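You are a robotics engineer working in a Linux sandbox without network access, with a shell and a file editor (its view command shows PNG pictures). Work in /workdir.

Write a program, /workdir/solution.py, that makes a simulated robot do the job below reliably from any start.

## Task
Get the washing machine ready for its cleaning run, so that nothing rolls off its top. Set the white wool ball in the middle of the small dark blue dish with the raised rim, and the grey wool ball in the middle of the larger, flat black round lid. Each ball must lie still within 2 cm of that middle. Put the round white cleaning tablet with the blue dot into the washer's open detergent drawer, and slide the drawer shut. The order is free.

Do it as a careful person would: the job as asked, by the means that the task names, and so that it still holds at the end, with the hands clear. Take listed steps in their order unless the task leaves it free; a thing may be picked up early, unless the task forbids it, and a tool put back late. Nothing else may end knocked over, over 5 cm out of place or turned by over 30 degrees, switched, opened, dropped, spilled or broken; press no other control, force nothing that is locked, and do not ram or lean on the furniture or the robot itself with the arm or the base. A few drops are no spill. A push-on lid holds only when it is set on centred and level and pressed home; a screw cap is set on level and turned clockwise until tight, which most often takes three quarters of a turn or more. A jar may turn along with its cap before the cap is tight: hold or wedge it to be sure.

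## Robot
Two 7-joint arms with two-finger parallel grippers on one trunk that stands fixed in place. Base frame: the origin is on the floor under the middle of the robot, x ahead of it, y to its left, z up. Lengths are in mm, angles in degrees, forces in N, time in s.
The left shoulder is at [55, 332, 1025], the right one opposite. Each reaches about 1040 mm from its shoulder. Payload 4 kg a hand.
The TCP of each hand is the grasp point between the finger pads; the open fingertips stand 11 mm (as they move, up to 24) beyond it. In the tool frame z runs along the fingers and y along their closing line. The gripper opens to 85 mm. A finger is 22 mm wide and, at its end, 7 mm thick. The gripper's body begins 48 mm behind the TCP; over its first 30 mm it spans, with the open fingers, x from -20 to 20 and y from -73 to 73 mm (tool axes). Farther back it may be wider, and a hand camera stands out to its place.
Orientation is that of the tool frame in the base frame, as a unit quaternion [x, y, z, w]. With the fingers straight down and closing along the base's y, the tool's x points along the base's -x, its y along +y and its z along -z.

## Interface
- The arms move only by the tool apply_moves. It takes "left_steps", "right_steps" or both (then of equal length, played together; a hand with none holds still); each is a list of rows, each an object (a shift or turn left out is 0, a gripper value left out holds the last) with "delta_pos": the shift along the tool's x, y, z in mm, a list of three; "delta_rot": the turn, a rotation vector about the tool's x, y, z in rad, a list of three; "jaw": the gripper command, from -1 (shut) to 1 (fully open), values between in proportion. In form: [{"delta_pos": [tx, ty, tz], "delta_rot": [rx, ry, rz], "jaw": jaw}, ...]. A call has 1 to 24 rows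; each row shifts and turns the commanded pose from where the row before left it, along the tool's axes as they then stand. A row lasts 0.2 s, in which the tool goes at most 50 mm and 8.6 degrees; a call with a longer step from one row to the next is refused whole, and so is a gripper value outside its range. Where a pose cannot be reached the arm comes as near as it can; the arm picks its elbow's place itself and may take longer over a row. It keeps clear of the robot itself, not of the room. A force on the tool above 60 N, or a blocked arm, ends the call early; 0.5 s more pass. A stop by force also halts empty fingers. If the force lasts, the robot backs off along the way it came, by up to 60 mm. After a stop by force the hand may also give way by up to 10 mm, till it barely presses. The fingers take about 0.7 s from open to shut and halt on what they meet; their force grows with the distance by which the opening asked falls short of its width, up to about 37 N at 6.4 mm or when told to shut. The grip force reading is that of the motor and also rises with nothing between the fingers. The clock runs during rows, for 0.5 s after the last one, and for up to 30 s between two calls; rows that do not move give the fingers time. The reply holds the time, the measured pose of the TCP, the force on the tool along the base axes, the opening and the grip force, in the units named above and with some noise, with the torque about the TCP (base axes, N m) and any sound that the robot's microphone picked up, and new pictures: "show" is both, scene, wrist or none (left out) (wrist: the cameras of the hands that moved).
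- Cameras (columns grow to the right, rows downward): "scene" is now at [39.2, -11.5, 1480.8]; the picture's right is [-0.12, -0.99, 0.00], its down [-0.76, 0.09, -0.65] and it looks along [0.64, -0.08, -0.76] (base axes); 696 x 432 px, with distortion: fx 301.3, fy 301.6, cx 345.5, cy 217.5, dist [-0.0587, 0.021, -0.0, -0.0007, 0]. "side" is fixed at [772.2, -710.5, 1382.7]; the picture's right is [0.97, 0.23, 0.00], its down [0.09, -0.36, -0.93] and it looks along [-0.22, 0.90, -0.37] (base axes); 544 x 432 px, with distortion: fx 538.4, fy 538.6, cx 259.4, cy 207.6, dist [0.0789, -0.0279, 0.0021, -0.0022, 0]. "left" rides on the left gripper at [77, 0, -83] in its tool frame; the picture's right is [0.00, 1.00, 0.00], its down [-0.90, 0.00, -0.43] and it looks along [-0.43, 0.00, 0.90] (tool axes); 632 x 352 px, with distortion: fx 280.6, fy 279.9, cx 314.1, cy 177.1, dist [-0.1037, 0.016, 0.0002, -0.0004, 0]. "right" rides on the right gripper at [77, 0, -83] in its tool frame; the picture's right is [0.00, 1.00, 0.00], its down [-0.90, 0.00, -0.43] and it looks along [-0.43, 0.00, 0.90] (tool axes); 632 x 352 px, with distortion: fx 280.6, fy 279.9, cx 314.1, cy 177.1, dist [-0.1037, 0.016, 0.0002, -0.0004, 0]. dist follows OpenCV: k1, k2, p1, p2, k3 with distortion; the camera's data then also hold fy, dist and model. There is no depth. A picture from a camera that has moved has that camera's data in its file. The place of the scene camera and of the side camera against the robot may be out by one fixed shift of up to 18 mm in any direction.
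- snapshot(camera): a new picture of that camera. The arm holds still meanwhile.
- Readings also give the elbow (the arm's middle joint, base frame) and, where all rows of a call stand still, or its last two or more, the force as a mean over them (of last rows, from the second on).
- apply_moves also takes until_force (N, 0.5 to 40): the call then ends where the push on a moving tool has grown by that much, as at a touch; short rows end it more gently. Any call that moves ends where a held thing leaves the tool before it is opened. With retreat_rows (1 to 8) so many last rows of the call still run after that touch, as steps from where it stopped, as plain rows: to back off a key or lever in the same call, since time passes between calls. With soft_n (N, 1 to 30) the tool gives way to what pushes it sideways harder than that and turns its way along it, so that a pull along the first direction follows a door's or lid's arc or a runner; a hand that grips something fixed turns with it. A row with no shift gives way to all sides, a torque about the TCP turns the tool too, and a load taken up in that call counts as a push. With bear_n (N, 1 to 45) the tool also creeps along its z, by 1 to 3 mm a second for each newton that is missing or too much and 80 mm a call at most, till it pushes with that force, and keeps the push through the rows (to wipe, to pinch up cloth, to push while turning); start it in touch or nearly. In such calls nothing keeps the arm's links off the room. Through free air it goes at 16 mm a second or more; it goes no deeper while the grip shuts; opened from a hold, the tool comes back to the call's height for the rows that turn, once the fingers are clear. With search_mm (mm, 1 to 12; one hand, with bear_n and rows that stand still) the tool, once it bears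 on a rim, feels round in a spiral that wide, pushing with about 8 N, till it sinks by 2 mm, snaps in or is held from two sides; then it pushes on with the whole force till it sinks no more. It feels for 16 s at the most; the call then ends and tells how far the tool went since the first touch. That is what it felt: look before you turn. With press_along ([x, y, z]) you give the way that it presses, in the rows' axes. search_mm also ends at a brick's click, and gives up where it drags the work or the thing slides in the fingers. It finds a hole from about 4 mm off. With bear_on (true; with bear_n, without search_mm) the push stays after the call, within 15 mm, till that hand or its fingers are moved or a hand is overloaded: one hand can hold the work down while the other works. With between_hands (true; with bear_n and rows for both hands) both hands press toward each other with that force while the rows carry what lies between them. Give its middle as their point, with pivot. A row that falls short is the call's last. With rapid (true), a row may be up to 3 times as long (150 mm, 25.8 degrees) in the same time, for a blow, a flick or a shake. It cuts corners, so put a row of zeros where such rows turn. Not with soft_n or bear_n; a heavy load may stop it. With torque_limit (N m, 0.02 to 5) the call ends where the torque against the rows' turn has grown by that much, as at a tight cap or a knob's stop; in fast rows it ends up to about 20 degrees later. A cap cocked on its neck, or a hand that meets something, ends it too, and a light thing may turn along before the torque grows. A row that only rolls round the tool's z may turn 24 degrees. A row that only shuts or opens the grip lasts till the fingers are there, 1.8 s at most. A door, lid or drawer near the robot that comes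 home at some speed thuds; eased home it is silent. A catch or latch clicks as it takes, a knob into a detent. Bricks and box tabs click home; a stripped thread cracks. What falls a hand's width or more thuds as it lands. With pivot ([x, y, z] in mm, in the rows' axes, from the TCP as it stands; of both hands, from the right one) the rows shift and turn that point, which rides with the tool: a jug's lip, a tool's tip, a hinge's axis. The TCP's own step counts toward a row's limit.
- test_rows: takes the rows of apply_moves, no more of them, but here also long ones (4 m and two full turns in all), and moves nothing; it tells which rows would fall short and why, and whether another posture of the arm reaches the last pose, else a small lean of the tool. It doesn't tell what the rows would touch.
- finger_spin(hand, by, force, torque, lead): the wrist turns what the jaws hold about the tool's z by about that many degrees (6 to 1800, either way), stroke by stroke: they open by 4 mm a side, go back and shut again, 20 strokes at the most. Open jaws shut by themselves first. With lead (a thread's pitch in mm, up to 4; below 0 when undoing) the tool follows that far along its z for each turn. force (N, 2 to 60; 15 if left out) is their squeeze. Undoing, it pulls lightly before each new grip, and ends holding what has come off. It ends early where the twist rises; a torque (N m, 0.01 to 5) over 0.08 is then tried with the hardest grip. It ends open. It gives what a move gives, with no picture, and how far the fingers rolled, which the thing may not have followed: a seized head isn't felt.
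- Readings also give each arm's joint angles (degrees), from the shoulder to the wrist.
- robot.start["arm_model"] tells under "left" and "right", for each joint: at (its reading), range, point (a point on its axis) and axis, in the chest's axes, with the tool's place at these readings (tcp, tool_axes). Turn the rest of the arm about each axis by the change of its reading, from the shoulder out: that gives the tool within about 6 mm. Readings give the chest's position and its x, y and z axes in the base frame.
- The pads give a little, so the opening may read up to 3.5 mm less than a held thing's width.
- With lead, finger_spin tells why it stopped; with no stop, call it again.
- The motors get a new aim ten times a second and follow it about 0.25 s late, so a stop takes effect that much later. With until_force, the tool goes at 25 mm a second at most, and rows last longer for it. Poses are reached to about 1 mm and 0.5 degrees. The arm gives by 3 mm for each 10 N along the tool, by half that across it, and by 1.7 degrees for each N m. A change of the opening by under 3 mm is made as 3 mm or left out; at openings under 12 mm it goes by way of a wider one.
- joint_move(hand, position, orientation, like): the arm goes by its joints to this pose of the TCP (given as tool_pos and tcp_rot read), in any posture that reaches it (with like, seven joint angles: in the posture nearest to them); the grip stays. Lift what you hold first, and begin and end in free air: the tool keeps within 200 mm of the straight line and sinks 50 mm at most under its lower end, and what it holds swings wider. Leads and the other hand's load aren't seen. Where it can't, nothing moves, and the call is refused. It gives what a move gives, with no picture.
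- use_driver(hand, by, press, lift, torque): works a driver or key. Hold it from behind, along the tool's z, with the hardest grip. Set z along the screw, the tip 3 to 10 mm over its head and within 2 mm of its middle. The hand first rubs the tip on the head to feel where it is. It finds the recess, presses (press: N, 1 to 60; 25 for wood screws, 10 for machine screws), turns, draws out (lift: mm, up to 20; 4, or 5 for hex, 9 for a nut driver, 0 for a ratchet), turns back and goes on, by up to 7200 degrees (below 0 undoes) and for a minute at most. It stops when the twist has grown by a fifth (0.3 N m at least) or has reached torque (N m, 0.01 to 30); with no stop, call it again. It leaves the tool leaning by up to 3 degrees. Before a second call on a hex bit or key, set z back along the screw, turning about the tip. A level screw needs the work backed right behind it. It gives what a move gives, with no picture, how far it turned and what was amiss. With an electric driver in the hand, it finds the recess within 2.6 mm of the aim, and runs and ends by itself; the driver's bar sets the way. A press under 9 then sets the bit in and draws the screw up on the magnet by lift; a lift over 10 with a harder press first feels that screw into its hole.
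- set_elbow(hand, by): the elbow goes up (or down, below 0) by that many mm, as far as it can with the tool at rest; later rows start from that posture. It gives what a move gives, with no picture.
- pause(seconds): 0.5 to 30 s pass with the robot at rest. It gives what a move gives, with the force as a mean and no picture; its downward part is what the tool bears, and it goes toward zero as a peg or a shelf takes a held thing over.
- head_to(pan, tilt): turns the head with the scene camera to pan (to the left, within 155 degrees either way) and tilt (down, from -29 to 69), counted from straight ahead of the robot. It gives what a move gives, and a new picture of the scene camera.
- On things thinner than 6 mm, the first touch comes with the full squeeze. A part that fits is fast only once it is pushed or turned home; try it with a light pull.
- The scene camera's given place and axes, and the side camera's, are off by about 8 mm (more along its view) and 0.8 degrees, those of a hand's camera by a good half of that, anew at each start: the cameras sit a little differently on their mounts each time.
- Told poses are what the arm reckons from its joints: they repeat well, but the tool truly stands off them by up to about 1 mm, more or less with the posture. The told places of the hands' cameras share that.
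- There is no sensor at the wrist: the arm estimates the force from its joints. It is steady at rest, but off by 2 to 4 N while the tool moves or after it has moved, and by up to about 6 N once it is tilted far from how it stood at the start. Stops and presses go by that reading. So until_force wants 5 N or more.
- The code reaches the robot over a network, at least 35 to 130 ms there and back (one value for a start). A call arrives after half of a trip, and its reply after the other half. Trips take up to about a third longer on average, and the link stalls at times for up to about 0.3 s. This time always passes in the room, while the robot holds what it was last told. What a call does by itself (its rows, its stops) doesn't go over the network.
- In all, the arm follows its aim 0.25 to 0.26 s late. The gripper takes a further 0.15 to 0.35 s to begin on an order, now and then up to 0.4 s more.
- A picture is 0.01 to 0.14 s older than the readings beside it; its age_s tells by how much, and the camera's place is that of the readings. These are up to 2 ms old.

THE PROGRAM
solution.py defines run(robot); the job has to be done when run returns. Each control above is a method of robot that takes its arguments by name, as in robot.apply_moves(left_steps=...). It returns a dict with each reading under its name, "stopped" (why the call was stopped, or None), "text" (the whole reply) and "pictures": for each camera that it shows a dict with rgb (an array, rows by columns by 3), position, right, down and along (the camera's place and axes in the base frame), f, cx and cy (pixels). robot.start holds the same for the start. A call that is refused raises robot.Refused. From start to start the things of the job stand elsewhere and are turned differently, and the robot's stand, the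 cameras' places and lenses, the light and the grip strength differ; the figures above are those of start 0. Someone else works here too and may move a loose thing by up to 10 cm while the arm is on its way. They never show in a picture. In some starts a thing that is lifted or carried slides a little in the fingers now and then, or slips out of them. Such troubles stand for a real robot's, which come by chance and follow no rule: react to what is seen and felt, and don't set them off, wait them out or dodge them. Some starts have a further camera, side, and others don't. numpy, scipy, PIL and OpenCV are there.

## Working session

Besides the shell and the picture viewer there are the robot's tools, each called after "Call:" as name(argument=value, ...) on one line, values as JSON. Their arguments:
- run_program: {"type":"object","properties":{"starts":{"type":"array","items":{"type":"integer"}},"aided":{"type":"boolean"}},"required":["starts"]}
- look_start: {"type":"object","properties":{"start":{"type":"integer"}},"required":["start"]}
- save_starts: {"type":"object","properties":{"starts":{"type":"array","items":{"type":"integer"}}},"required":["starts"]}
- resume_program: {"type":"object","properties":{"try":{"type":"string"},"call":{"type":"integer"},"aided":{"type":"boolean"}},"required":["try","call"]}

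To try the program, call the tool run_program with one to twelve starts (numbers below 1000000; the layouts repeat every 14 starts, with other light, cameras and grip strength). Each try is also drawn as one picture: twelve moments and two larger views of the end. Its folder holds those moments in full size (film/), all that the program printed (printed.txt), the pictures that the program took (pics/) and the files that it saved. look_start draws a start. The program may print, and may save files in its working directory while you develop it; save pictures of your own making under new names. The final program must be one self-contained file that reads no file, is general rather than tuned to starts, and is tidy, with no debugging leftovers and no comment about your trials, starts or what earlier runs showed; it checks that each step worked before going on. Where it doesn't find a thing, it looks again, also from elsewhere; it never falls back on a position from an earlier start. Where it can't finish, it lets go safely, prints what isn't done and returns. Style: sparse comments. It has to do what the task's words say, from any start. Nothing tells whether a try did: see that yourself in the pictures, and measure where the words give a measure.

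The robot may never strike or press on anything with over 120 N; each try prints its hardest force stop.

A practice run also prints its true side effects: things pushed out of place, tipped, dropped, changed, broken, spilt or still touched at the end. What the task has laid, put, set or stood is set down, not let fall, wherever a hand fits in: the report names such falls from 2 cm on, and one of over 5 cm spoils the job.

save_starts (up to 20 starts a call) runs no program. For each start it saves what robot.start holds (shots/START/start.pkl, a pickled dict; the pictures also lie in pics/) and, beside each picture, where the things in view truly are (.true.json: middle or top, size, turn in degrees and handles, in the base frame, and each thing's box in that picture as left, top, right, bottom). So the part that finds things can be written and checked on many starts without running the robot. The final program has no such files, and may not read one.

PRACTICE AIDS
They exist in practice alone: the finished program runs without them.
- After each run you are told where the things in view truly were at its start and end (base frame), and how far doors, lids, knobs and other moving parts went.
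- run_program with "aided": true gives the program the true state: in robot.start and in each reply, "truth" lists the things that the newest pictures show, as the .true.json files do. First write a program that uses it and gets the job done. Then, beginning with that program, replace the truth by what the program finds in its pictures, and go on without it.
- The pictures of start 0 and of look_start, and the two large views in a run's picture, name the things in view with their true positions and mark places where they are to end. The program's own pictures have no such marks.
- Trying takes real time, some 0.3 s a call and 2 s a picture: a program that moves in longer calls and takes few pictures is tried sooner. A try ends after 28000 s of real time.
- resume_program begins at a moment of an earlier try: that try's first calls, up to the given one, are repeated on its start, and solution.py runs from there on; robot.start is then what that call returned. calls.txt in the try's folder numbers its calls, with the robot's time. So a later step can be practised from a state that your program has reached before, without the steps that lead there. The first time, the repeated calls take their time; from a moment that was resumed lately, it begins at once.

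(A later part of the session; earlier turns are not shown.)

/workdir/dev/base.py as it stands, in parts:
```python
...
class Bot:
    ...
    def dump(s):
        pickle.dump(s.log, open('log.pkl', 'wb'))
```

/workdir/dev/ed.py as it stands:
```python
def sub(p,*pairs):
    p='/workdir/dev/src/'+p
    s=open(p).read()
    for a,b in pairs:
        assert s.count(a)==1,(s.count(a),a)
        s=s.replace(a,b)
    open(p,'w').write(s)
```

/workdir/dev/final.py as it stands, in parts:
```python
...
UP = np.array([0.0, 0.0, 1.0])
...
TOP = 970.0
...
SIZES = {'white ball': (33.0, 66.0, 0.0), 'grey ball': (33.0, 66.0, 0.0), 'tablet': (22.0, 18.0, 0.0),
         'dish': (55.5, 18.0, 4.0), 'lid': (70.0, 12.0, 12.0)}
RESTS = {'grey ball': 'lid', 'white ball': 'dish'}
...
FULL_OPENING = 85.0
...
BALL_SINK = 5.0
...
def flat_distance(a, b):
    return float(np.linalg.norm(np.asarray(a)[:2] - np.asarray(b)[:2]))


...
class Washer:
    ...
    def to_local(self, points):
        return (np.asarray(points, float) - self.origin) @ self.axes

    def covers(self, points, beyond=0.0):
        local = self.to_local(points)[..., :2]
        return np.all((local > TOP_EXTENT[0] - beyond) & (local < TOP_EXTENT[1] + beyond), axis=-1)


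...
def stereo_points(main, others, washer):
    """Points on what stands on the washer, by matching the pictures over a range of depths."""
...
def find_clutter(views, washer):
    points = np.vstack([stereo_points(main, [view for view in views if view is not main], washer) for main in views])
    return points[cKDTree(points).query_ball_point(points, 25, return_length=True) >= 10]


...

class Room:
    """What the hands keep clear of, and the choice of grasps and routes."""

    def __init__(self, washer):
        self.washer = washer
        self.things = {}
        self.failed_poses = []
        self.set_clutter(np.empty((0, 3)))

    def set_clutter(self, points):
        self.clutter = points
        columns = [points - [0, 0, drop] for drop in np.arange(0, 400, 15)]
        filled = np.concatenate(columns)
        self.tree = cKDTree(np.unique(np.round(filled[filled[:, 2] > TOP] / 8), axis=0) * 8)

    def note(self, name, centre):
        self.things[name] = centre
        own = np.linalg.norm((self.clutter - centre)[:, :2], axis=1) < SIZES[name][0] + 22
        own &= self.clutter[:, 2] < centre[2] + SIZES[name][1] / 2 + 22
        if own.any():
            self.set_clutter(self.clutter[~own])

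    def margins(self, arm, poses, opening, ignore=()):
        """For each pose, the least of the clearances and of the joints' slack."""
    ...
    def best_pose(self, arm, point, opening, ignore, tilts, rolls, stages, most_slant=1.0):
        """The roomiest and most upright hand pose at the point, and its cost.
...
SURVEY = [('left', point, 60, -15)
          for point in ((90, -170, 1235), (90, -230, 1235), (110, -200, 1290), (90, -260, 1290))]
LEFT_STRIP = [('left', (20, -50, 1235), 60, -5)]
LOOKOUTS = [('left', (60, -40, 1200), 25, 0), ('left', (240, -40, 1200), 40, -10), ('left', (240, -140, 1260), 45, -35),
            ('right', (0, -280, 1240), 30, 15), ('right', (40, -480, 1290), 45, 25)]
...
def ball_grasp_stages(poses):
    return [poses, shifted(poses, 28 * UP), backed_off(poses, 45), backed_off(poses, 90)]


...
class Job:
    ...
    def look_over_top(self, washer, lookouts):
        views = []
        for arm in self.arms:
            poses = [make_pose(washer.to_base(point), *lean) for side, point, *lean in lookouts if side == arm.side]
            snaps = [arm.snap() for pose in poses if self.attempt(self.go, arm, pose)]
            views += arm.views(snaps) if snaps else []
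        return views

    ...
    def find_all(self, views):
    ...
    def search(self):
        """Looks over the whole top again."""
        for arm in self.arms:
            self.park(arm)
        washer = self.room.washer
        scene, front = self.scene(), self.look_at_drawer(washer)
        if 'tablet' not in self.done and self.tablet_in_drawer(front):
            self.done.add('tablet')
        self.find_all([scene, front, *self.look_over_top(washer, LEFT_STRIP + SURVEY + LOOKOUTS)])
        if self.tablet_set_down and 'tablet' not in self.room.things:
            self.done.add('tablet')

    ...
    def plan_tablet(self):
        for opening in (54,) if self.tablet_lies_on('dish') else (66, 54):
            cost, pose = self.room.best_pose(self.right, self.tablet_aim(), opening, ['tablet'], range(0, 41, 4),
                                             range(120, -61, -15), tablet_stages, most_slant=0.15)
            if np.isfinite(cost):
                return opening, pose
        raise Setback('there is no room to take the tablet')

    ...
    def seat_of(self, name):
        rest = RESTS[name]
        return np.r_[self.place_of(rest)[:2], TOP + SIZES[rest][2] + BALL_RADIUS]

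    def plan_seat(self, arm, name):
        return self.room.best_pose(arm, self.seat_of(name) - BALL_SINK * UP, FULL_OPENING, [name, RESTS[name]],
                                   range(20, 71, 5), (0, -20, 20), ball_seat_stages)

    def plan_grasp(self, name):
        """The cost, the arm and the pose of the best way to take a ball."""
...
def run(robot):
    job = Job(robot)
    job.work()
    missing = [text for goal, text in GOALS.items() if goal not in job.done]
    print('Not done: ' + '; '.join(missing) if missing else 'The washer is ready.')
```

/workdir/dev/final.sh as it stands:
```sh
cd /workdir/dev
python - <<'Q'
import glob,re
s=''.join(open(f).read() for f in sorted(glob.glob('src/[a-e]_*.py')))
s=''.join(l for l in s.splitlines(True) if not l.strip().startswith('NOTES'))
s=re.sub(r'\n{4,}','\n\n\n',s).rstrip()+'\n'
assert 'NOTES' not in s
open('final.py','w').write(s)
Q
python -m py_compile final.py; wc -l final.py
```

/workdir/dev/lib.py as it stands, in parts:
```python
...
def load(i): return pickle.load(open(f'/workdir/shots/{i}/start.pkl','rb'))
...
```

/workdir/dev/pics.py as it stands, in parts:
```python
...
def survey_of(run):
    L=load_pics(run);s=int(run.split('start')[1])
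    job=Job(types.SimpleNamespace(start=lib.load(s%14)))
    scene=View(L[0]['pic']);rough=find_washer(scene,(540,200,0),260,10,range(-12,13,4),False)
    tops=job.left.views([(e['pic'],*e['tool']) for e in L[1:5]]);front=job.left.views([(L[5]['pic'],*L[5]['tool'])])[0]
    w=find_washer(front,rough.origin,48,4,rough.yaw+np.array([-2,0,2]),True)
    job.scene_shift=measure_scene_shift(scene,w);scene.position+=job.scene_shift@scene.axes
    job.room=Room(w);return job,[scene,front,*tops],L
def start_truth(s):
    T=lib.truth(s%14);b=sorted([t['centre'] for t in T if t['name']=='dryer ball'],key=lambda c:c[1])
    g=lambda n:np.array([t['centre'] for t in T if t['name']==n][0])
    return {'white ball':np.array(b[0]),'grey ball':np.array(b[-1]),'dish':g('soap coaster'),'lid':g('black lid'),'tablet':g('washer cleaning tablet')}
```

View /workdir/runs/030_start3150/film.png

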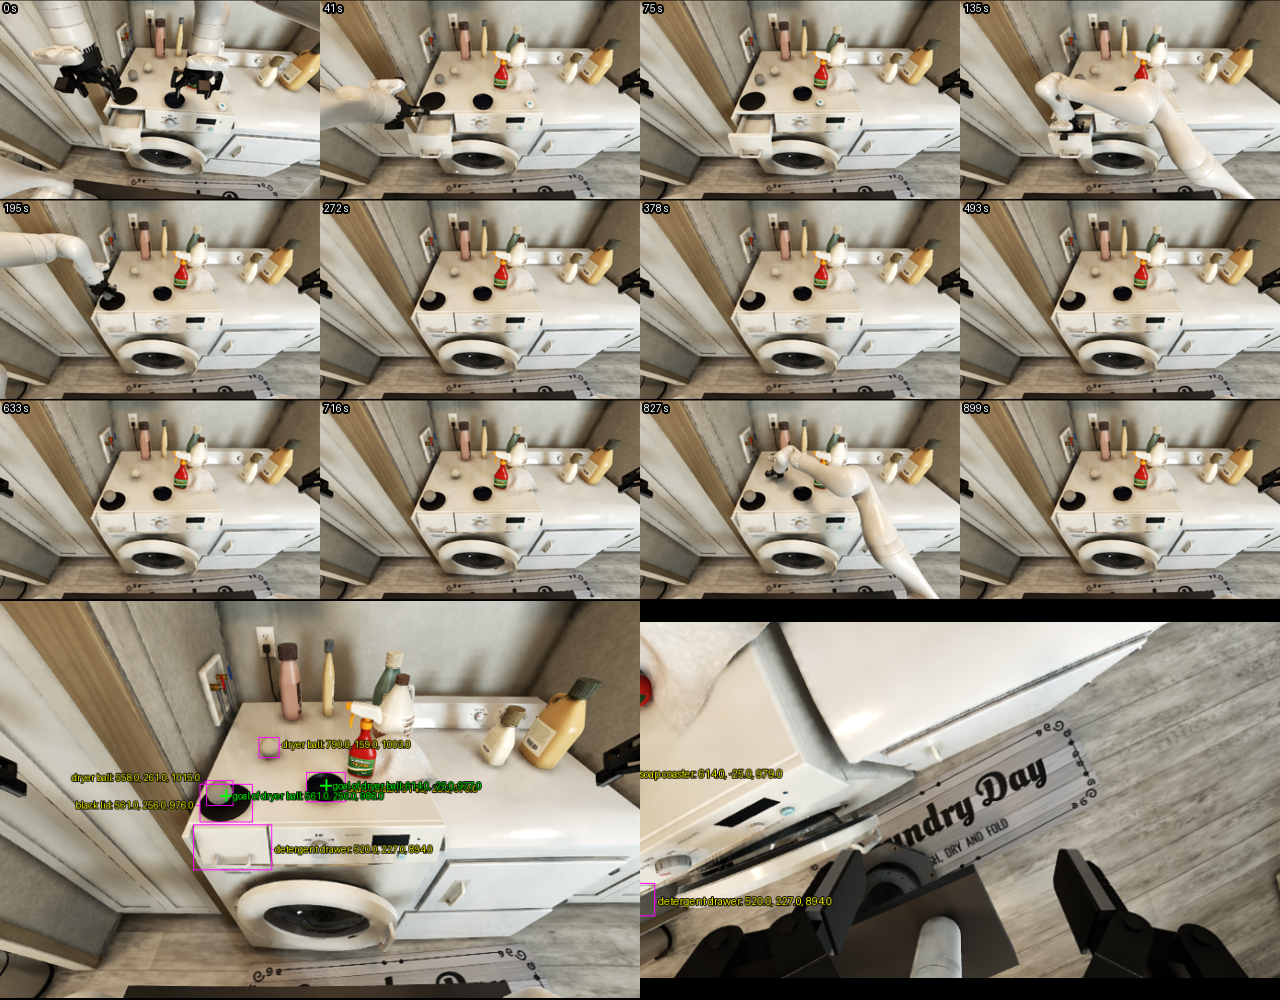

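```bash
cd /workdir/runs; ls 030_start3150/pics | grep png | head -70 | tr '\n' ' '; echo; cut -c1-100 030_start3150/calls.txt | sed -n 1,175p | awk '{printf "%s %s %s; ", $1,$2,$4}'; echo; cat /workdir/dev/env.py; cat /workdir/dev/src/z_dev.py
```

```text
000_left.png 000_right.png 000_scene.png 000_side.png 007_scene.png 009_left.png 012_left.png 014_left.png 016_left.png 019_left.png 022_left.png 028_right.png 031_right.png 050_scene.png 052_left.png 054_left.png 057_left.png 059_left.png 061_left.png 064_left.png 066_left.png 068_left.png 071_left.png 075_right.png 077_right.png 081_right.png 084_right.png 100_right.png 119_left.png 121_left.png 124_left.png 130_left.png 133_left.png 142_left.png 144_left.png 146_left.png 148_left.png 155_left.png 157_left.png 166_left.png 168_left.png 171_left.png 191_scene.png 193_left.png 195_left.png 197_left.png 199_left.png 201_left.png 203_left.png 205_left.png 207_left.png 210_left.png 213_right.png 215_right.png 218_right.png 220_right.png 240_scene.png 242_left.png 244_left.png 246_left.png 249_left.png 251_left.png 253_left.png 255_left.png 257_left.png 260_left.png 263_right.png 265_right.png 269_left.png 271_left.png 
1 5.4 apply_moves; 2 6.8 apply_moves; 3 12.2 apply_moves; 4 13.7 apply_moves; 5 14.8 head_to; 6 19.4 apply_moves; 7 19.5 snapshot; 8 20.7 apply_moves; 9 20.8 snapshot; 10 22.6 apply_moves; 11 22.7 snapshot; 12 23.7 apply_moves; 13 23.8 snapshot; 14 25.9 apply_moves; 15 26.0 snapshot; 16 28.0 apply_moves; 17 29.2 apply_moves; 18 29.4 snapshot; 19 40.7 apply_moves; 20 43.1 apply_moves; 21 48.3 apply_moves; 22 48.4 snapshot; 23 49.9 apply_moves; 24 51.1 apply_moves; 25 51.3 snapshot; 26 52.4 apply_moves; 27 54.0 apply_moves; 28 55.4 apply_moves; 29 56.5 apply_moves; 30 57.7 apply_moves; 31 60.7 apply_moves; 32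 61.7 apply_moves; 33 62.5 apply_moves; 34 63.3 apply_moves; 35 64.3 apply_moves; 36 65.6 apply_moves; 37 67.2 apply_moves; 38 68.4 apply_moves; 39 73.8 apply_moves; 40 75.0 head_to; 41 77.4 apply_moves; 42 77.5 snapshot; 43 79.9 apply_moves; 44 80.1 snapshot; 45 81.9 apply_moves; 46 82.0 snapshot; 47 83.0 apply_moves; 48 83.1 snapshot; 49 84.3 apply_moves; 50 84.5 snapshot; 51 85.9 apply_moves; 52 86.0 snapshot; 53 87.9 apply_moves; 54 88.0 snapshot; 55 89.7 apply_moves; 56 89.8 snapshot; 57 91.4 apply_moves; 58 91.5 snapshot; 59 95.9 apply_moves; 60 99.9 apply_moves; 61 100.0 snapshot; 62 102.1 apply_moves; 63 102.2 snapshot; 64 111.4 apply_moves; 65 114.4 apply_moves; 66 114.6 snapshot; 67 115.9 apply_moves; 68 117.1 apply_moves; 69 117.2 snapshot; 70 118.4 apply_moves; 71 120.0 apply_moves; 72 121.2 apply_moves; 73 122.2 apply_moves; 74 123.4 apply_moves; 75 128.5 apply_moves; 76 131.1 apply_moves; 77 132.7 apply_moves; 78 135.3 apply_moves; 79 137.9 apply_moves; 80 139.1 apply_moves; 81 141.4 apply_moves; 82 141.6 snapshot; 83 143.3 apply_moves; 84 145.3 apply_moves; 85 146.9 apply_moves; 86 149.8 apply_moves; 87 155.2 apply_moves; 88 156.6 apply_moves; 89 162.1 apply_moves; 90 164.8 apply_moves; 91 167.6 apply_moves; 92 169.2 apply_moves; 93 174.6 apply_moves; 94 176.0 apply_moves; 95 176.8 apply_moves; 96 179.8 apply_moves; 97 179.9 snapshot; 98 183.0 apply_moves; 99 183.1 snapshot; 100 184.8 apply_moves; 101 184.9 snapshot; 102 186.8 apply_moves; 103 188.0 apply_moves; 104 189.1 apply_moves; 105 190.5 apply_moves; 106 193.8 apply_moves; 107 193.9 snapshot; 108 195.0 apply_moves; 109 195.1 snapshot; 110 199.0 apply_moves; 111 200.2 apply_moves; 112 201.6 apply_moves; 113 202.8 apply_moves; 114 204.5 apply_moves; 115 206.5 apply_moves; 116 209.1 pause; 117 209.2 snapshot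; 118 212.0 pause; 119 212.1 snapshot; 120 213.6 apply_moves; 121 213.7 snapshot; 122 215.2 apply_moves; 123 215.3 snapshot; 124 217.1 apply_moves; 125 218.5 apply_moves; 126 219.5 apply_moves; 127 220.9 apply_moves; 128 222.4 apply_moves; 129 222.6 snapshot; 130 223.7 apply_moves; 131 223.8 snapshot; 132 227.7 apply_moves; 133 228.9 apply_moves; 134 230.4 apply_moves; 135 231.6 apply_moves; 136 232.8 apply_moves; 137 234.8 apply_moves; 138 237.5 pause; 139 237.6 snapshot; 140 240.9 apply_moves; 141 241.1 snapshot; 142 243.4 apply_moves; 143 243.5 snapshot; 144 245.3 apply_moves; 145 246.7 apply_moves; 146 247.7 apply_moves; 147 249.2 apply_moves; 148 250.3 apply_moves; 149 251.1 apply_moves; 150 252.0 apply_moves; 151 256.0 apply_moves; 152 257.3 apply_moves; 153 258.5 apply_moves; 154 259.7 apply_moves; 155 261.1 apply_moves; 156 262.9 apply_moves; 157 263.7 apply_moves; 158 264.9 apply_moves; 159 265.7 apply_moves; 160 266.5 apply_moves; 161 270.4 apply_moves; 162 271.6 head_to; 163 273.8 apply_moves; 164 273.9 snapshot; 165 275.7 apply_moves; 166 275.8 snapshot; 167 277.3 apply_moves; 168 277.4 snapshot; 169 278.4 apply_moves; 170 278.6 snapshot; 171 279.6 apply_moves; 172 279.7 snapshot; 173 281.1 apply_moves; 174 281.2 snapshot; 175 283.8 apply_moves; 
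import lib,glob,pickle,time
from lib import tile,runlog
for f in sorted(glob.glob('/workdir/dev/src/[a-e]_*.py')): exec(open(f).read(),globals())
def draw(im,view,pts,col=(0,255,0),S=1,o=(0,0)):
    for u in (view.project(pts).reshape(-1,2)-o+.5)*S: cv2.circle(im,(int(u[0]),int(u[1])),1,col,-1)
def tool(e):
    r=e['reading'];h=e['cam'];return np.array(r[h+'_tool_pos']),Rotation.from_quat(r[h+'_tcp_rot']).as_matrix()
def true_things(L):
    T={}
    for e in L:
        for t in e['truth'] or []:
            if 'centre' in t: T.setdefault(t['name'],set()).add(tuple(t['centre']))
    b=sorted(T['dryer ball'],key=lambda c:c[1]);g=lambda n:np.array(list(T[n])[0])
    return {'white ball':np.array(b[0]),'grey ball':np.array(b[-1]),'dish':g('soap coaster'),'lid':g('black lid'),'tablet':g('washer cleaning tablet')},g('wash program dial')+[44,234,-911]
def views_of(s,L):
    D=pickle.load(open('/workdir/dev/prep.pkl','rb'))[s];V={}
    for e in L:
        v=View(e['pic'],D[e['cam']])
        if e['cam']!='scene': hide_fingers(v,*tool(e),85)
        V[e['tag']]=v
    return V,Washer(*D['washer'])
import types
def rebuild(run):
    L=pickle.load(open(f'/workdir/runs/{run}/log.pkl','rb'));s=int(run.split('start')[1])
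    rob=types.SimpleNamespace(start=lib.load(s%14));job=Job(rob)
    scene=View(L[0]['pic']);rough=find_washer(scene,(540,200,0),260,10,range(-12,13,4),False)
    tops=job.left.views([(e['pic'],*tool(e)) for e in L[1:5]]);front=job.left.views([(L[5]['pic'],*tool(L[5]))])[0]
    w=find_washer(front,rough.origin,48,4,rough.yaw+np.array([-2,0,2]),True)
    job.scene_shift=measure_scene_shift(scene,w);scene.position+=job.scene_shift@scene.axes
    job.room=Room(w);job.room.set_clutter(find_clutter(tops,w))
    job.find_all([scene,front,*tops]);return job,L

def layout(i,src='009_start7'):
    Cs,o,T=pickle.load(open('/workdir/dev/clouds4.pkl','rb'))[src];C=np.vstack(Cs);C=C[cKDTree(C).query_ball_point(C,25,return_length=True)>=10]
    for b in T.values(): C=C[(np.linalg.norm(C[:,:2]-b[:2],axis=1)>60)|(C[:,2]>1058)]
    job=Job(types.SimpleNamespace(start=lib.load(i)));off=lib.woff(i)
    job.room=room=Room(Washer(485+off[0],227+off[1],0,0));room.set_clutter(C-o+room.washer.origin)
    T=lib.truth(i); balls=sorted([t['centre'] for t in T if t['name']=='dryer ball'],key=lambda c:c[1])
    g=lambda n:np.array([t['centre'] for t in T if t['name']==n][0])
    for n,c in (('white ball',balls[0]),('grey ball',balls[1]),('dish',g('soap coaster')),('lid',g('black lid'))): room.things[n]=np.array(c)
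    return job
def dataset(pat='*'):
    for f in sorted(glob.glob(f'/workdir/dev/set/{pat}.pkl')):
        for d in pickle.load(open(f,'rb')):
            v=View(d['pic'],d['shift'])
            if d['tool']:
                hide_fingers(v,*d['tool'])
                if d['held']: hide_held(v,d['held'],*d['tool'])
            yield d,v,Washer(*d['washer'][:2],0,125)


import pickle as _pickle, traceback as _tb, sys as _sys
_run = run


class _Spy:
    def __init__(self, robot):
        self._r = robot; self.start = robot.start; self.Refused = robot.Refused; self.log = []; self.out = open('trace.txt', 'w'); self.last = {}; self.truth = {}; self.n = 0

    def __getattr__(self, name):
        fn = getattr(self._r, name)

        def call(**kw):
            for note in NOTES:
                print('      ', *[np.round(x, 2) if not isinstance(x, (str, type(None))) else x for x in note], file=self.out)
            NOTES.clear()
            f = _sys._getframe(1); where = []
            while f:
                if f.f_code.co_name not in ('play', 'move', 'follow', 'travel', 'go', 'snap', 'look', 'run', 'call', '<module>', '_run', 'attempt', 'finish', 'work', '<genexpr>') and 'Job' in f.f_globals: where.append(f'{f.f_code.co_name}:{f.f_lineno}')
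                f = f.f_back
            self.n += 1
            try:
                r = fn(**kw)
            except Exception as e:
                print(self.n, name, 'REFUSED', e, file=self.out); raise
            side = 'left' if 'left_steps' in kw or kw.get('camera') == 'left' else 'right'
            if 'left_tool_pos' in r: self.last = {k: v for k, v in r.items() if k not in ('pictures', 'truth')}
            line = f"{self.n} {name[:5]} {'<'.join(where[:3])}"
            if name in ('apply_moves', 'pause'):
                for h in ([side] if name == 'apply_moves' else ['left', 'right']):
                    line += f" t={r['t']:.1f} {h[0]} p={r[h + '_tool_pos']} F={r[h + '_force']} w={r[h + '_width']} g={r[h + '_gripper_force']}"
                extra = [l for l in r['text'].split('\n') if not l.startswith(('t:', 'left_', 'right_', 'chest', 'head', 'left joints', 'right joints', 'stopped'))]
                line += f" stop={r['stopped'] and r['stopped'][:110]} | {' '.join(extra)[:300]}"
            print(line, file=self.out)
            for t in r.get('truth') or []:
                if t['name'] in ('dryer ball', 'soap coaster', 'black lid', 'washer cleaning tablet') and 'centre' in t:
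                    seen = self.truth.setdefault(t['name'], [])
                    if not any(np.abs(np.subtract(t['centre'], c)).max() < 1.5 for c in seen):
                        seen.append(t['centre']); print('    TRUE', t['name'], t['centre'], file=self.out)
            for cam, pic in (r.get('pictures') or {}).items():
                self.log.append(dict(n=self.n, tag=where, cam=cam, pic=pic, truth=r.get('truth'), reading=self.last))
            self.out.flush()
            return r
        return call


def run(robot):
    spy = _Spy(robot)
    try:
        _run(spy)
    except Exception:
        print(_tb.format_exc()[-700:])
    finally:
        for note in NOTES: print('      ', note, file=spy.out)
        spy.out.close()
        _pickle.dump(spy.log, open('log.pkl', 'wb'))
```

```bash
cd /workdir/dev; cat > t3150.py <<'E'
from pics import *
import pickle
job,views,L=survey_of('030_start3150')
w=job.room.washer
tops=views[2:]
print(w.origin,w.yaw,w.opening)
C=find_clutter(tops,w)
pickle.dump((C,w.origin,w.yaw),open('c3150.pkl','wb'))
job.room.set_clutter(C)
T={'dish':np.array([614,-25,979.]),'lid':np.array([561,256,976.]),'grey ball':np.array([558,261,1015.]),'white ball':np.array([829,166,1003.])}
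for n,c in T.items(): job.room.note(n,c)
C=job.room.clutter
d=np.linalg.norm(C[:,:2]-T['dish'][:2],axis=1)
print(len(C)); print(C[np.argsort(d)[:30]].astype(int).tolist(), np.sort(d)[:30].round())
for arm in job.arms:
    for held in (None,'white ball'):
        arm.held=held
        print(arm.side,held,job.plan_seat(arm,'white ball'))
    arm.held=None
import matplotlib; matplotlib.use('Agg'); import matplotlib.pyplot as plt
fig,ax=plt.subplots(1,2,figsize=(13,6.5))
s=ax[0].scatter(-C[:,1],C[:,0],c=C[:,2],s=6);plt.colorbar(s);ax[0].set_aspect('equal')
for n,c in T.items(): ax[0].add_patch(plt.Circle((-c[1],c[0]),SIZES[n][0],fill=False))
ax[0].set_xlim(-350,400);ax[0].set_ylim(450,1250)
m=C[:,0]<780
ax[1].scatter(-C[m,1],C[m,2],c=C[m,0],s=6);ax[1].set_aspect('equal')
plt.savefig('c3150.png',dpi=75)
E
python3 t3150.py
```

```text
Traceback (most recent call last):
  File "/workdir/dev/t3150.py", line 3, in <module>
    job,views,L=survey_of('030_start3150')
                ~~~~~~~~~^^^^^^^^^^^^^^^^^
  File "/workdir/dev/pics.py", line 21, in survey_of
    job.scene_shift=measure_scene_shift(scene,w);scene.position+=job.scene_shift@scene.axes
                    ~~~~~~~~~~~~~~~~~~~^^^^^^^^^
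  File "<string>", line 91, in measure_scene_shift
  File "<string>", line 50, in washer_outline
AttributeError: 'NoneType' object has no attribute 'opening'
```

```bash
cd /workdir/dev; sed -i "s/front=job.left.views(\[(L\[5\]\['pic'\],\*L\[5\]\['tool'\])\])\[0\]/front=job.left.views([(L[6]['pic'],*L[6]['tool'])])[0]/" pics.py; python3 t3150.py
```

```text
[480.77650185 228.95110185   0.        ] 0.4981553381427649 124.8010720728577
3600
[[592, -24, 1016], [664, -104, 1000], [664, -104, 1000], [664, -104, 1008], [664, -104, 1008], [664, -104, 1000], [664, -104, 1000], [656, -112, 1000], [656, -112, 1008], [656, -112, 1000], [656, -112, 1008], [656, -112, 1000], [656, -112, 1016], [656, -112, 1008], [680, -96, 1024], [680, -96, 1040], [680, -96, 1032], [680, -96, 1032], [680, -96, 1032], [680, -96, 1048], [680, -96, 1016], [680, -96, 1000], [680, -96, 1000], [680, -96, 1008], [680, -96, 1048], [680, -96, 1048], [680, -96, 1008], [680, -96, 1040], [680, -96, 1040], [680, -96, 1000]] [22. 93. 93. 93. 93. 93. 93. 97. 97. 97. 97. 97. 97. 97. 97. 97. 97. 97.
 97. 97. 97. 97. 97. 97. 97. 97. 97. 97. 97. 97.]
left None (np.float64(11.285547494367012), array([ 614.        ,  -25.        , 1002.        ,   19.05836849,
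         -6.06453547,  -17.65151412]))
left white ball (np.float64(inf), array([ 614.        ,  -25.        , 1002.        ,    4.27714247,
        -19.537299  ,  -77.65151412]))
right None (np.float64(11.663787675382745), array([ 614.        ,  -25.        , 1002.        ,   19.76271582,
          3.07165481,    8.8346091 ]))
right white ball (np.float64(inf), array([ 614.        ,  -25.        , 1002.        ,   19.20924066,
         -5.56821994,  -16.1653909 ]))Traceback (most recent call last):
  File "/workdir/dev/t3150.py", line 20, in <module>
    import matplotlib; matplotlib.use('Agg'); import matplotlib.pyplot as plt
    ^^^^^^^^^^^^^^^^^
ModuleNotFoundError: No module named 'matplotlib'
```

```bash
cd /workdir/dev; nproc; cat > tclouds.py <<'E'
from pics import *
import pickle,sys
from multiprocessing import Pool
def one(run):
    cv2.setNumThreads(1)
    job,views,L=survey_of(run)
    w=job.room.washer
    raw=[stereo_points(m,[v for v in views[2:] if v is not m],w) for m in views[2:]]
    return run,(raw,w.origin,w.yaw,start_truth(int(run.split('start')[1])))
if __name__=='__main__':
    runs=[os.path.basename(p) for p in sorted(glob.glob('/workdir/runs/029_*')+glob.glob('/workdir/runs/030_*'))]
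    with Pool(4) as p: D=dict(p.map(one,runs))
    pickle.dump(D,open('clouds30.pkl','wb')); print(len(D))
E
time python3 tclouds.py; grep -n "def find_clutter" -A4 src/*.py; ls src
```

```text
2
24
src/b_yclutter.py:35:def find_clutter(views, washer):
src/b_yclutter.py-36-    points = np.vstack([stereo_points(main, [view for view in views if view is not main], washer) for main in views])
src/b_yclutter.py-37-    return points[cKDTree(points).query_ball_point(points, 25, return_length=True) >= 10]
src/b_yclutter.py-38-
src/b_yclutter.py-39-
a_head.py
b_view.py
b_wfind.py
b_xthings.py
b_yclutter.py
c_motion.py
d_job.py
x_collect.py
y_sabotage.py
z_dev.py
real	1m30.767s
user	2m54.931s
sys	0m3.873s
```

```bash
cd /workdir/runs; python3 - <<'E'
import cv2,numpy as np
a=[cv2.resize(cv2.imread(f'030_start3150/pics/{n}_left.png'),None,fx=.67,fy=.67) for n in ('124','130','133','142','144','148','157','166','171')]
im=np.vstack([np.hstack(a[:3]),np.hstack(a[3:6]),np.hstack(a[6:])])
cv2.imwrite('/workdir/dev/g3150.png',im)
E
```

```text
(no output)
```

View /workdir/dev/g3150.png

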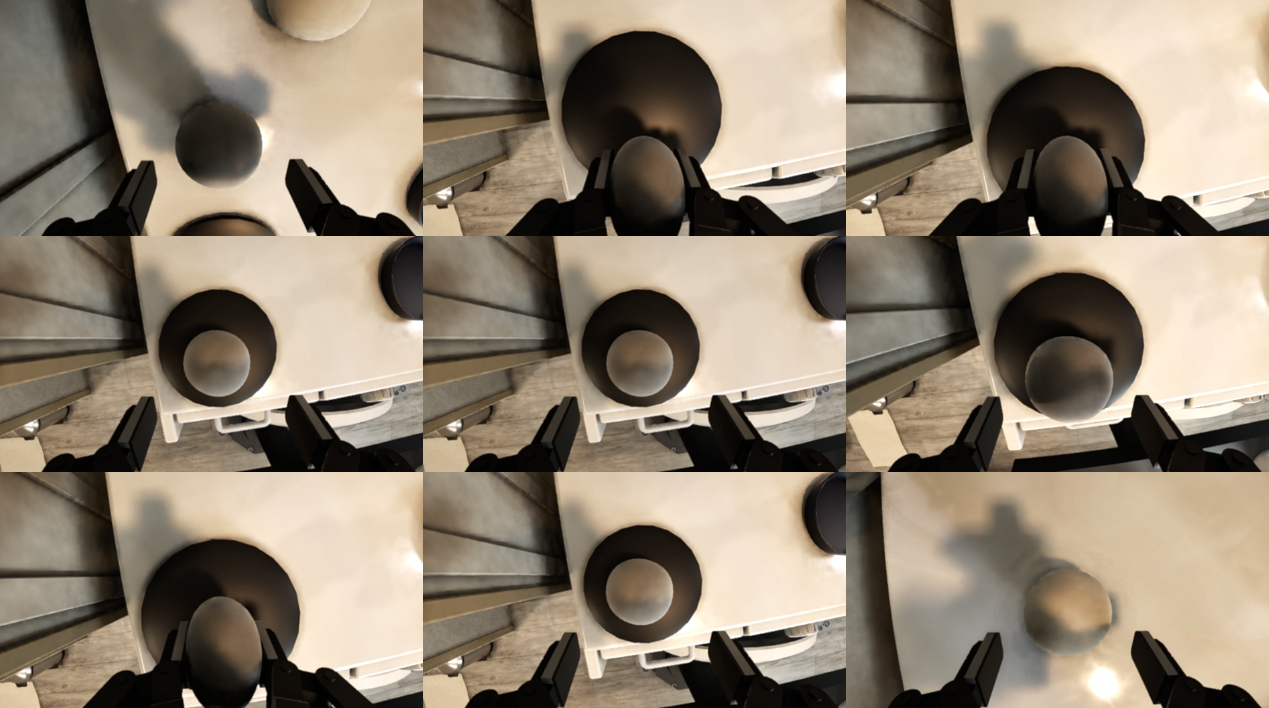

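```bash
cd /workdir/dev; cat > tleft.py <<'E'
from pics import *
import pickle
D=pickle.load(open('clouds30.pkl','rb'))
def clean(run,refilter):
    raw,o,yaw,T=D[run]
    P=np.vstack(raw);P=P[cKDTree(P).query_ball_point(P,25,return_length=True)>=10]
    room=Room(Washer(*o[:2],yaw,125));room.set_clutter(P)
    for n,c in T.items(): room.note(n,c)
    P=room.clutter
    for i in range(refilter): P=P[cKDTree(P).query_ball_point(P,25,return_length=True)>=10]
    return P,room.washer,T
for refilter in (0,1,2):
    A={r:clean(r,refilter) for r in D}
    Lc={r:w.to_local(P) for r,(P,w,T) in A.items()}
    trees={r:cKDTree(L[:,:2]) for r,L in Lc.items()}
    print('refilter',refilter, np.mean([len(L) for L in Lc.values()]))
    for r,L in Lc.items():
        votes=sum((trees[q].query(L[:,:2])[0]<25)*1 for q in Lc if q!=r)
        m=(votes<8)&(L[:,0]<560)
        if m.any():
            P,w,T=A[r];Q=P[m];out=[]
            while len(Q):
                k=np.linalg.norm(Q-Q[0],axis=1)<45;c=Q[k].mean(0)
                n=min(T,key=lambda n:flat_distance(T[n],c))
                out.append(f'{k.sum()}@{c.astype(int).tolist()} {n}:{flat_distance(T[n],c):.0f}');Q=Q[~k]
            print(' ',r[4:],'; '.join(out))
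E
python3 tleft.py
```

```text
refilter 0 2779.4583333333335
  start71 3@[1069, 72, 1128] white ball:197
  start73 30@[710, -285, 1010] tablet:195; 23@[729, 330, 1016] grey ball:113; 34@[759, -390, 1013] white ball:293; 2@[760, -368, 1032] white ball:270
  start74 16@[744, -389, 1015] tablet:206; 10@[699, -276, 1020] tablet:170
  start78 16@[799, -390, 1010] tablet:216; 8@[1069, 72, 1138] white ball:233
  start79 25@[697, -237, 1017] tablet:155
  start1004 29@[801, -440, 1013] tablet:326; 13@[1067, 19, 1125] white ball:164
  start2077 11@[749, -283, 1019] tablet:169; 6@[794, -392, 1013] tablet:205; 3@[1058, 50, 1024] white ball:114; 2@[1072, 64, 1140] white ball:132
  start3150 37@[720, 377, 1019] grey ball:132; 5@[720, 376, 1051] grey ball:130; 12@[748, -338, 1013] tablet:233; 11@[1015, 122, 1126] white ball:191; 1@[592, -24, 1016] dish:44
  start4223 1@[592, -24, 1016] dish:45
  start83 11@[746, -338, 1014] tablet:289
  start8515 8@[720, 328, 1023] grey ball:115; 1@[800, 280, 1000] grey ball:55; 1@[608, -32, 1016] dish:48
refilter 1 2769.875
  start71 3@[1069, 72, 1128] white ball:197
  start73 30@[710, -285, 1010] tablet:195; 23@[729, 330, 1016] grey ball:113; 34@[759, -390, 1013] white ball:293; 2@[760, -368, 1032] white ball:270
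  start74 16@[744, -389, 1015] tablet:206; 10@[699, -276, 1020] tablet:170
  start78 12@[798, -394, 1005] tablet:216; 8@[1069, 72, 1138] white ball:233
  start79 25@[697, -237, 1017] tablet:155
  start1004 29@[801, -440, 1013] tablet:326; 13@[1067, 19, 1125] white ball:164
  start2077 11@[749, -283, 1019] tablet:169; 3@[1058, 50, 1024] white ball:114; 2@[1072, 64, 1140] white ball:132
  start3150 34@[722, 377, 1020] grey ball:132; 5@[720, 376, 1051] grey ball:130; 12@[748, -338, 1013] tablet:233; 11@[1015, 122, 1126] white ball:191
  start83 11@[746, -338, 1014] tablet:289
refilter 2 2767.375
  start71 3@[1069, 72, 1128] white ball:197
  start73 30@[710, -285, 1010] tablet:195; 23@[729, 330, 1016] grey ball:113; 34@[759, -390, 1013] white ball:293; 2@[760, -368, 1032] white ball:270
  start74 16@[744, -389, 1015] tablet:206; 10@[699, -276, 1020] tablet:170
  start78 12@[798, -394, 1005] tablet:216; 8@[1069, 72, 1138] white ball:233
  start79 25@[697, -237, 1017] tablet:155
  start1004 29@[801, -440, 1013] tablet:326; 13@[1067, 19, 1125] white ball:164
  start2077 11@[749, -283, 1019] tablet:169; 3@[1058, 50, 1024] white ball:114; 2@[1072, 64, 1140] white ball:132
  start3150 34@[722, 377, 1020] grey ball:132; 5@[720, 376, 1051] grey ball:130; 12@[748, -338, 1013] tablet:233; 11@[1015, 122, 1126] white ball:191
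  start83 11@[746, -338, 1014] tablet:289
```

```bash
cd /workdir/dev; cp -r src src_v029; cp final.py final_v029.py; python3 - <<'E'
from ed import sub
sub('b_yclutter.py',("""    points = np.vstack([stereo_points(main, [view for view in views if view is not main], washer) for main in views])
    return points[cKDTree(points).query_ball_point(points, 25, return_length=True) >= 10]
""","""    return np.vstack([stereo_points(main, [view for view in views if view is not main], washer) for main in views])
"""))
sub('c_motion.py',("""    def set_clutter(self, points):
        self.clutter = points
        columns = [points - [0, 0, drop] for drop in np.arange(0, 400, 15)]
        filled = np.concatenate(columns)
""","""    def set_clutter(self, points):
        \"\"\"Keeps the points that belong to no thing of the job and are not strays.\"\"\"
        for name, centre in self.things.items():
            points = points[~taken_up_by(name, centre, points)]
        self.clutter = points[cKDTree(points).query_ball_point(points, 25, return_length=True) >= 10]
        filled = np.concatenate([self.clutter - drop * UP for drop in np.arange(0, 400, 15)])
"""),("""        own = np.linalg.norm((self.clutter - centre)[:, :2], axis=1) < SIZES[name][0] + 22
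        own &= self.clutter[:, 2] < centre[2] + SIZES[name][1] / 2 + 22
        if own.any():
            self.set_clutter(self.clutter[~own])
""","""        if taken_up_by(name, centre, self.clutter).any():
            self.set_clutter(self.clutter)
"""),("""class Room:
""","""def taken_up_by(name, centre, points):
    \"\"\"Which points lie on a thing, or low over it, where nothing else can stand.\"\"\"
    radius, height, _ = SIZES[name]
    beyond = np.linalg.norm((points - centre)[:, :2], axis=1) - radius
    return (beyond < 22) & (points[:, 2] < centre[2] + height / 2 + 22) | (beyond < 0) & (points[:, 2] < TOP + 90)


class Room:
"""))
sub('d_job.py',("""        self.find_all([scene, front, *self.look_over_top(washer, LEFT_STRIP + SURVEY + LOOKOUTS)])
""","""        strip, tops, others = (self.look_over_top(washer, lookouts) for lookouts in (LEFT_STRIP, SURVEY, LOOKOUTS))
        if len(tops) == len(SURVEY):
            self.room.set_clutter(find_clutter(tops, washer))
        self.find_all([scene, front, *strip, *tops, *others])
"""))
E
cat > tmc.py <<'E'
from pics import *
import pickle,sys
from multiprocessing import Pool
D=pickle.load(open('clouds30.pkl','rb'))
def one(run):
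    raw,o,yaw,T=D[run];s=int(run.split('start')[1]);rng=np.random.default_rng(s);out=[]
    job=Job(types.SimpleNamespace(start=lib.load(s%14)));w=Washer(*o[:2],yaw,0)
    base=Room(w);base.things=dict(T);base.set_clutter(np.vstack(raw));C=base.clutter
    low=C[(C[:,2]>1030)&(C[:,2]<1090)&w.covers(C,-10)]
    for name in ('dish','lid','white ball','grey ball','tablet'):
        for k in range(int(sys.argv[1])):
            for _ in range(200):
                a=rng.uniform(0,2*np.pi);c=T[name]+rng.uniform(50,100)*np.array([np.cos(a),np.sin(a),0]);r=SIZES[name][0]
                if w.covers(c,-r*.8) and all(flat_distance(c,T[n])>r+SIZES[n][0]+5 for n in T if n!=name) and np.linalg.norm((low-c)[:,:2],axis=1).min()>r+5: break
            job.room=room=Room(w);room.things=dict(T);room.things[name]=c;room.set_clutter(C)
            if name=='tablet':
                try: job.plan_tablet();cost=0
                except Setback: cost=np.inf
                out.append((run,name,c,cost,cost,np.linalg.norm((low-c)[:,:2],axis=1).min()-r));continue
            del room.things['tablet']
            ball=name if name in RESTS else {v:k for k,v in RESTS.items()}[name]
            if ball=='white ball': room.things['grey ball']=job.seat_of('grey ball')
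            cost,arm,pose=job.plan_grasp(ball)
            arm.held=ball;del room.things[ball];seat=job.plan_seat(arm,ball)[0];arm.held=None
            out.append((run,name,c,cost,seat,np.linalg.norm((low-c)[:,:2],axis=1).min()-r))
    return out
if __name__=='__main__':
    with Pool(2) as p: R=sum(p.map(one,list(D)),[])
    pickle.dump(R,open('mc.pkl','wb'))
    for name in SIZES:
        X=[r for r in R if r[1]==name];bad=[r for r in X if np.isinf(r[3]) or np.isinf(r[4])]
        print(name,len(X),'bad',len(bad),'cost>80',sum(80<r[3]<np.inf for r in X))
        for r in bad[:12]: print('   ',r[0][9:],r[2].round()[:2],np.round(r[3:],0))
E
time python3 tmc.py 5
```

```text
white ball 120 bad 8 cost>80 13
    71 [996. -15.] [inf  8. 57.]
    72 [ 979. -107.] [inf  8. 64.]
    75 [1048.  -22.] [inf  8. 23.]
    77 [ 997. -169.] [inf 14. 45.]
    77 [ 947. -226.] [inf 14.  9.]
    77 [ 948. -229.] [inf 14.  6.]
    81 [1021.  -32.] [inf 20. 11.]
    1004 [1002.  -11.] [inf  8. 46.]
grey ball 120 bad 3 cost>80 1
    72 [1054.  190.] [inf  8.  5.]
    80 [929.  41.] [ inf   8. 124.]
    80 [920.  48.] [ inf   8. 135.]
tablet 120 bad 0 cost>80 0
dish 120 bad 0 cost>80 9
lid 120 bad 0 cost>80 0
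real	2m45.525s
user	5m18.700s
sys	0m2.749s
```

```bash
cd /workdir/dev; cat > tmc2.py <<'E'
from pics import *
import pickle
D=pickle.load(open('clouds30.pkl','rb'));R=pickle.load(open('mc.pkl','rb'))
for run,name,c,cost,seat,gap in R:
    if name not in RESTS or cost<80: continue
    raw,o,yaw,T=D[run];s=int(run.split('start')[1])
    job=Job(types.SimpleNamespace(start=lib.load(s%14)));w=Washer(*o[:2],yaw,0)
    job.room=room=Room(w);room.things=dict(T);room.set_clutter(np.vstack(raw));room.note(name,c);del room.things['tablet']
    if name=='white ball': room.things['grey ball']=job.seat_of('grey ball')
    line=f'{s} {name} {c[:2].round()} gap {gap:.0f} cost {cost:.0f} |'
    for arm in job.arms:
        k,pose=room.best_pose(arm,c-BALL_SINK*UP,FULL_OPENING,[name],range(10,81,5),(0,-20,20,-40,40,-60,60,-90,90),ball_grasp_stages)
        m=min(room.margins(arm,st[None],85,[name])[0] for st in ball_grasp_stages(pose))
        h=np.degrees(np.arctan2(pose[4],pose[3]))
        line+=f' {arm.side[0]} {k:.0f}'+(f' tilt {np.linalg.norm(pose[3:5]):.0f} head {h:.0f} roll {pose[5]-h:.0f} m {m:.0f}' if np.isfinite(k) else '')
    print(line)
E
python3 tmc2.py
```

```text
71 white ball [996. -15.] gap 57 cost inf | l inf r inf
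72 white ball [ 979. -107.] gap 64 cost inf | l inf r inf
72 grey ball [1016.  119.] gap 9 cost 112 | l 104 tilt 60 head -12 roll 0 m 4 r inf
72 grey ball [1054.  190.] gap 5 cost inf | l inf r inf
73 white ball [ 848. -190.] gap 42 cost 85 | l 77 tilt 65 head -58 roll 0 m 10 r 104 tilt 25 head 0 roll 0 m 2
74 white ball [ 982. -165.] gap 57 cost 110 | l inf r 102 tilt 70 head -25 roll 0 m 5
75 white ball [1004.   72.] gap 53 cost 112 | l 104 tilt 60 head -15 roll 0 m 4 r inf
75 white ball [1048.  -22.] gap 23 cost inf | l inf r inf
77 white ball [ 997. -169.] gap 45 cost inf | l inf r inf
77 white ball [ 947. -226.] gap 9 cost inf | l inf r inf
77 white ball [ 948. -229.] gap 6 cost inf | l inf r inf
80 grey ball [929.  41.] gap 124 cost inf | l inf r inf
80 grey ball [920.  48.] gap 135 cost inf | l inf r inf
81 white ball [ 976. -133.] gap 55 cost 150 | l inf r 98 tilt 65 head -18 roll 0 m 6
81 white ball [964. -11.] gap 40 cost 82 | l 62 tilt 60 head -26 roll -0 m 13 r 59 tilt 60 head 9 roll -0 m 14
81 white ball [1021.  -32.] gap 11 cost inf | l inf r inf
81 white ball [959. -16.] gap 47 cost 80 | l 60 tilt 60 head -11 roll 0 m 13 r 48 tilt 60 head 4 roll 0 m 17
81 white ball [ 980. -141.] gap 54 cost 143 | l inf r 90 tilt 65 head -18 roll 0 m 7
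1004 white ball [1002.  -11.] gap 46 cost inf | l inf r inf
10661 white ball [979. -88.] gap 52 cost 84 | l inf r 67 tilt 65 head -10 roll 0 m 12
10661 white ball [ 873. -191.] gap 26 cost 92 | l 78 tilt 60 head -43 roll 0 m 9 r 82 tilt 50 head -35 roll 0 m 8
10661 white ball [ 858. -202.] gap 22 cost 103 | l 89 tilt 60 head -49 roll 0 m 7 r 107 tilt 30 head 4 roll 0 m 1
2077 white ball [1001.  -41.] gap 64 cost 126 | l inf r 118 tilt 65 head 2 roll 0 m 2
2077 white ball [996.  64.] gap 35 cost 86 | l 78 tilt 60 head -16 roll 0 m 9 r inf
83 white ball [759. -67.] gap 33 cost 117 | l 109 tilt 50 head -75 roll 0 m 3 r inf
```

```bash
cd /workdir/dev && sh final.sh && cp final.py /workdir/solution.py && awk 'length>120' /workdir/solution.py; python3 -m py_compile /workdir/solution.py && diff final_v029.py final.py
```

```text
1282 final.py
542,543c542
<     points = np.vstack([stereo_points(main, [view for view in views if view is not main], washer) for main in views])
<     return points[cKDTree(points).query_ball_point(points, 25, return_length=True) >= 10]
---
>     return np.vstack([stereo_points(main, [view for view in views if view is not main], washer) for main in views])
697a697,703
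> def taken_up_by(name, centre, points):
>     """Which points lie on a thing, or low over it, where nothing else can stand."""
>     radius, height, _ = SIZES[name]
>     beyond = np.linalg.norm((points - centre)[:, :2], axis=1) - radius
>     return (beyond < 22) & (points[:, 2] < centre[2] + height / 2 + 22) | (beyond < 0) & (points[:, 2] < TOP + 90)
> 
> 
708,710c714,718
<         self.clutter = points
<         columns = [points - [0, 0, drop] for drop in np.arange(0, 400, 15)]
<         filled = np.concatenate(columns)
---
>         """Keeps the points that belong to no thing of the job and are not strays."""
>         for name, centre in self.things.items():
>             points = points[~taken_up_by(name, centre, points)]
>         self.clutter = points[cKDTree(points).query_ball_point(points, 25, return_length=True) >= 10]
>         filled = np.concatenate([self.clutter - drop * UP for drop in np.arange(0, 400, 15)])
715,718c723,724
<         own = np.linalg.norm((self.clutter - centre)[:, :2], axis=1) < SIZES[name][0] + 22
<         own &= self.clutter[:, 2] < centre[2] + SIZES[name][1] / 2 + 22
<         if own.any():
<             self.set_clutter(self.clutter[~own])
---
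>         if taken_up_by(name, centre, self.clutter).any():
>             self.set_clutter(self.clutter)
934c940,943
<         self.find_all([scene, front, *self.look_over_top(washer, LEFT_STRIP + SURVEY + LOOKOUTS)])
---
>         strip, tops, others = (self.look_over_top(washer, lookouts) for lookouts in (LEFT_STRIP, SURVEY, LOOKOUTS))
>         if len(tops) == len(SURVEY):
>             self.room.set_clutter(find_clutter(tops, washer))
>         self.find_all([scene, front, *strip, *tops, *others])
```

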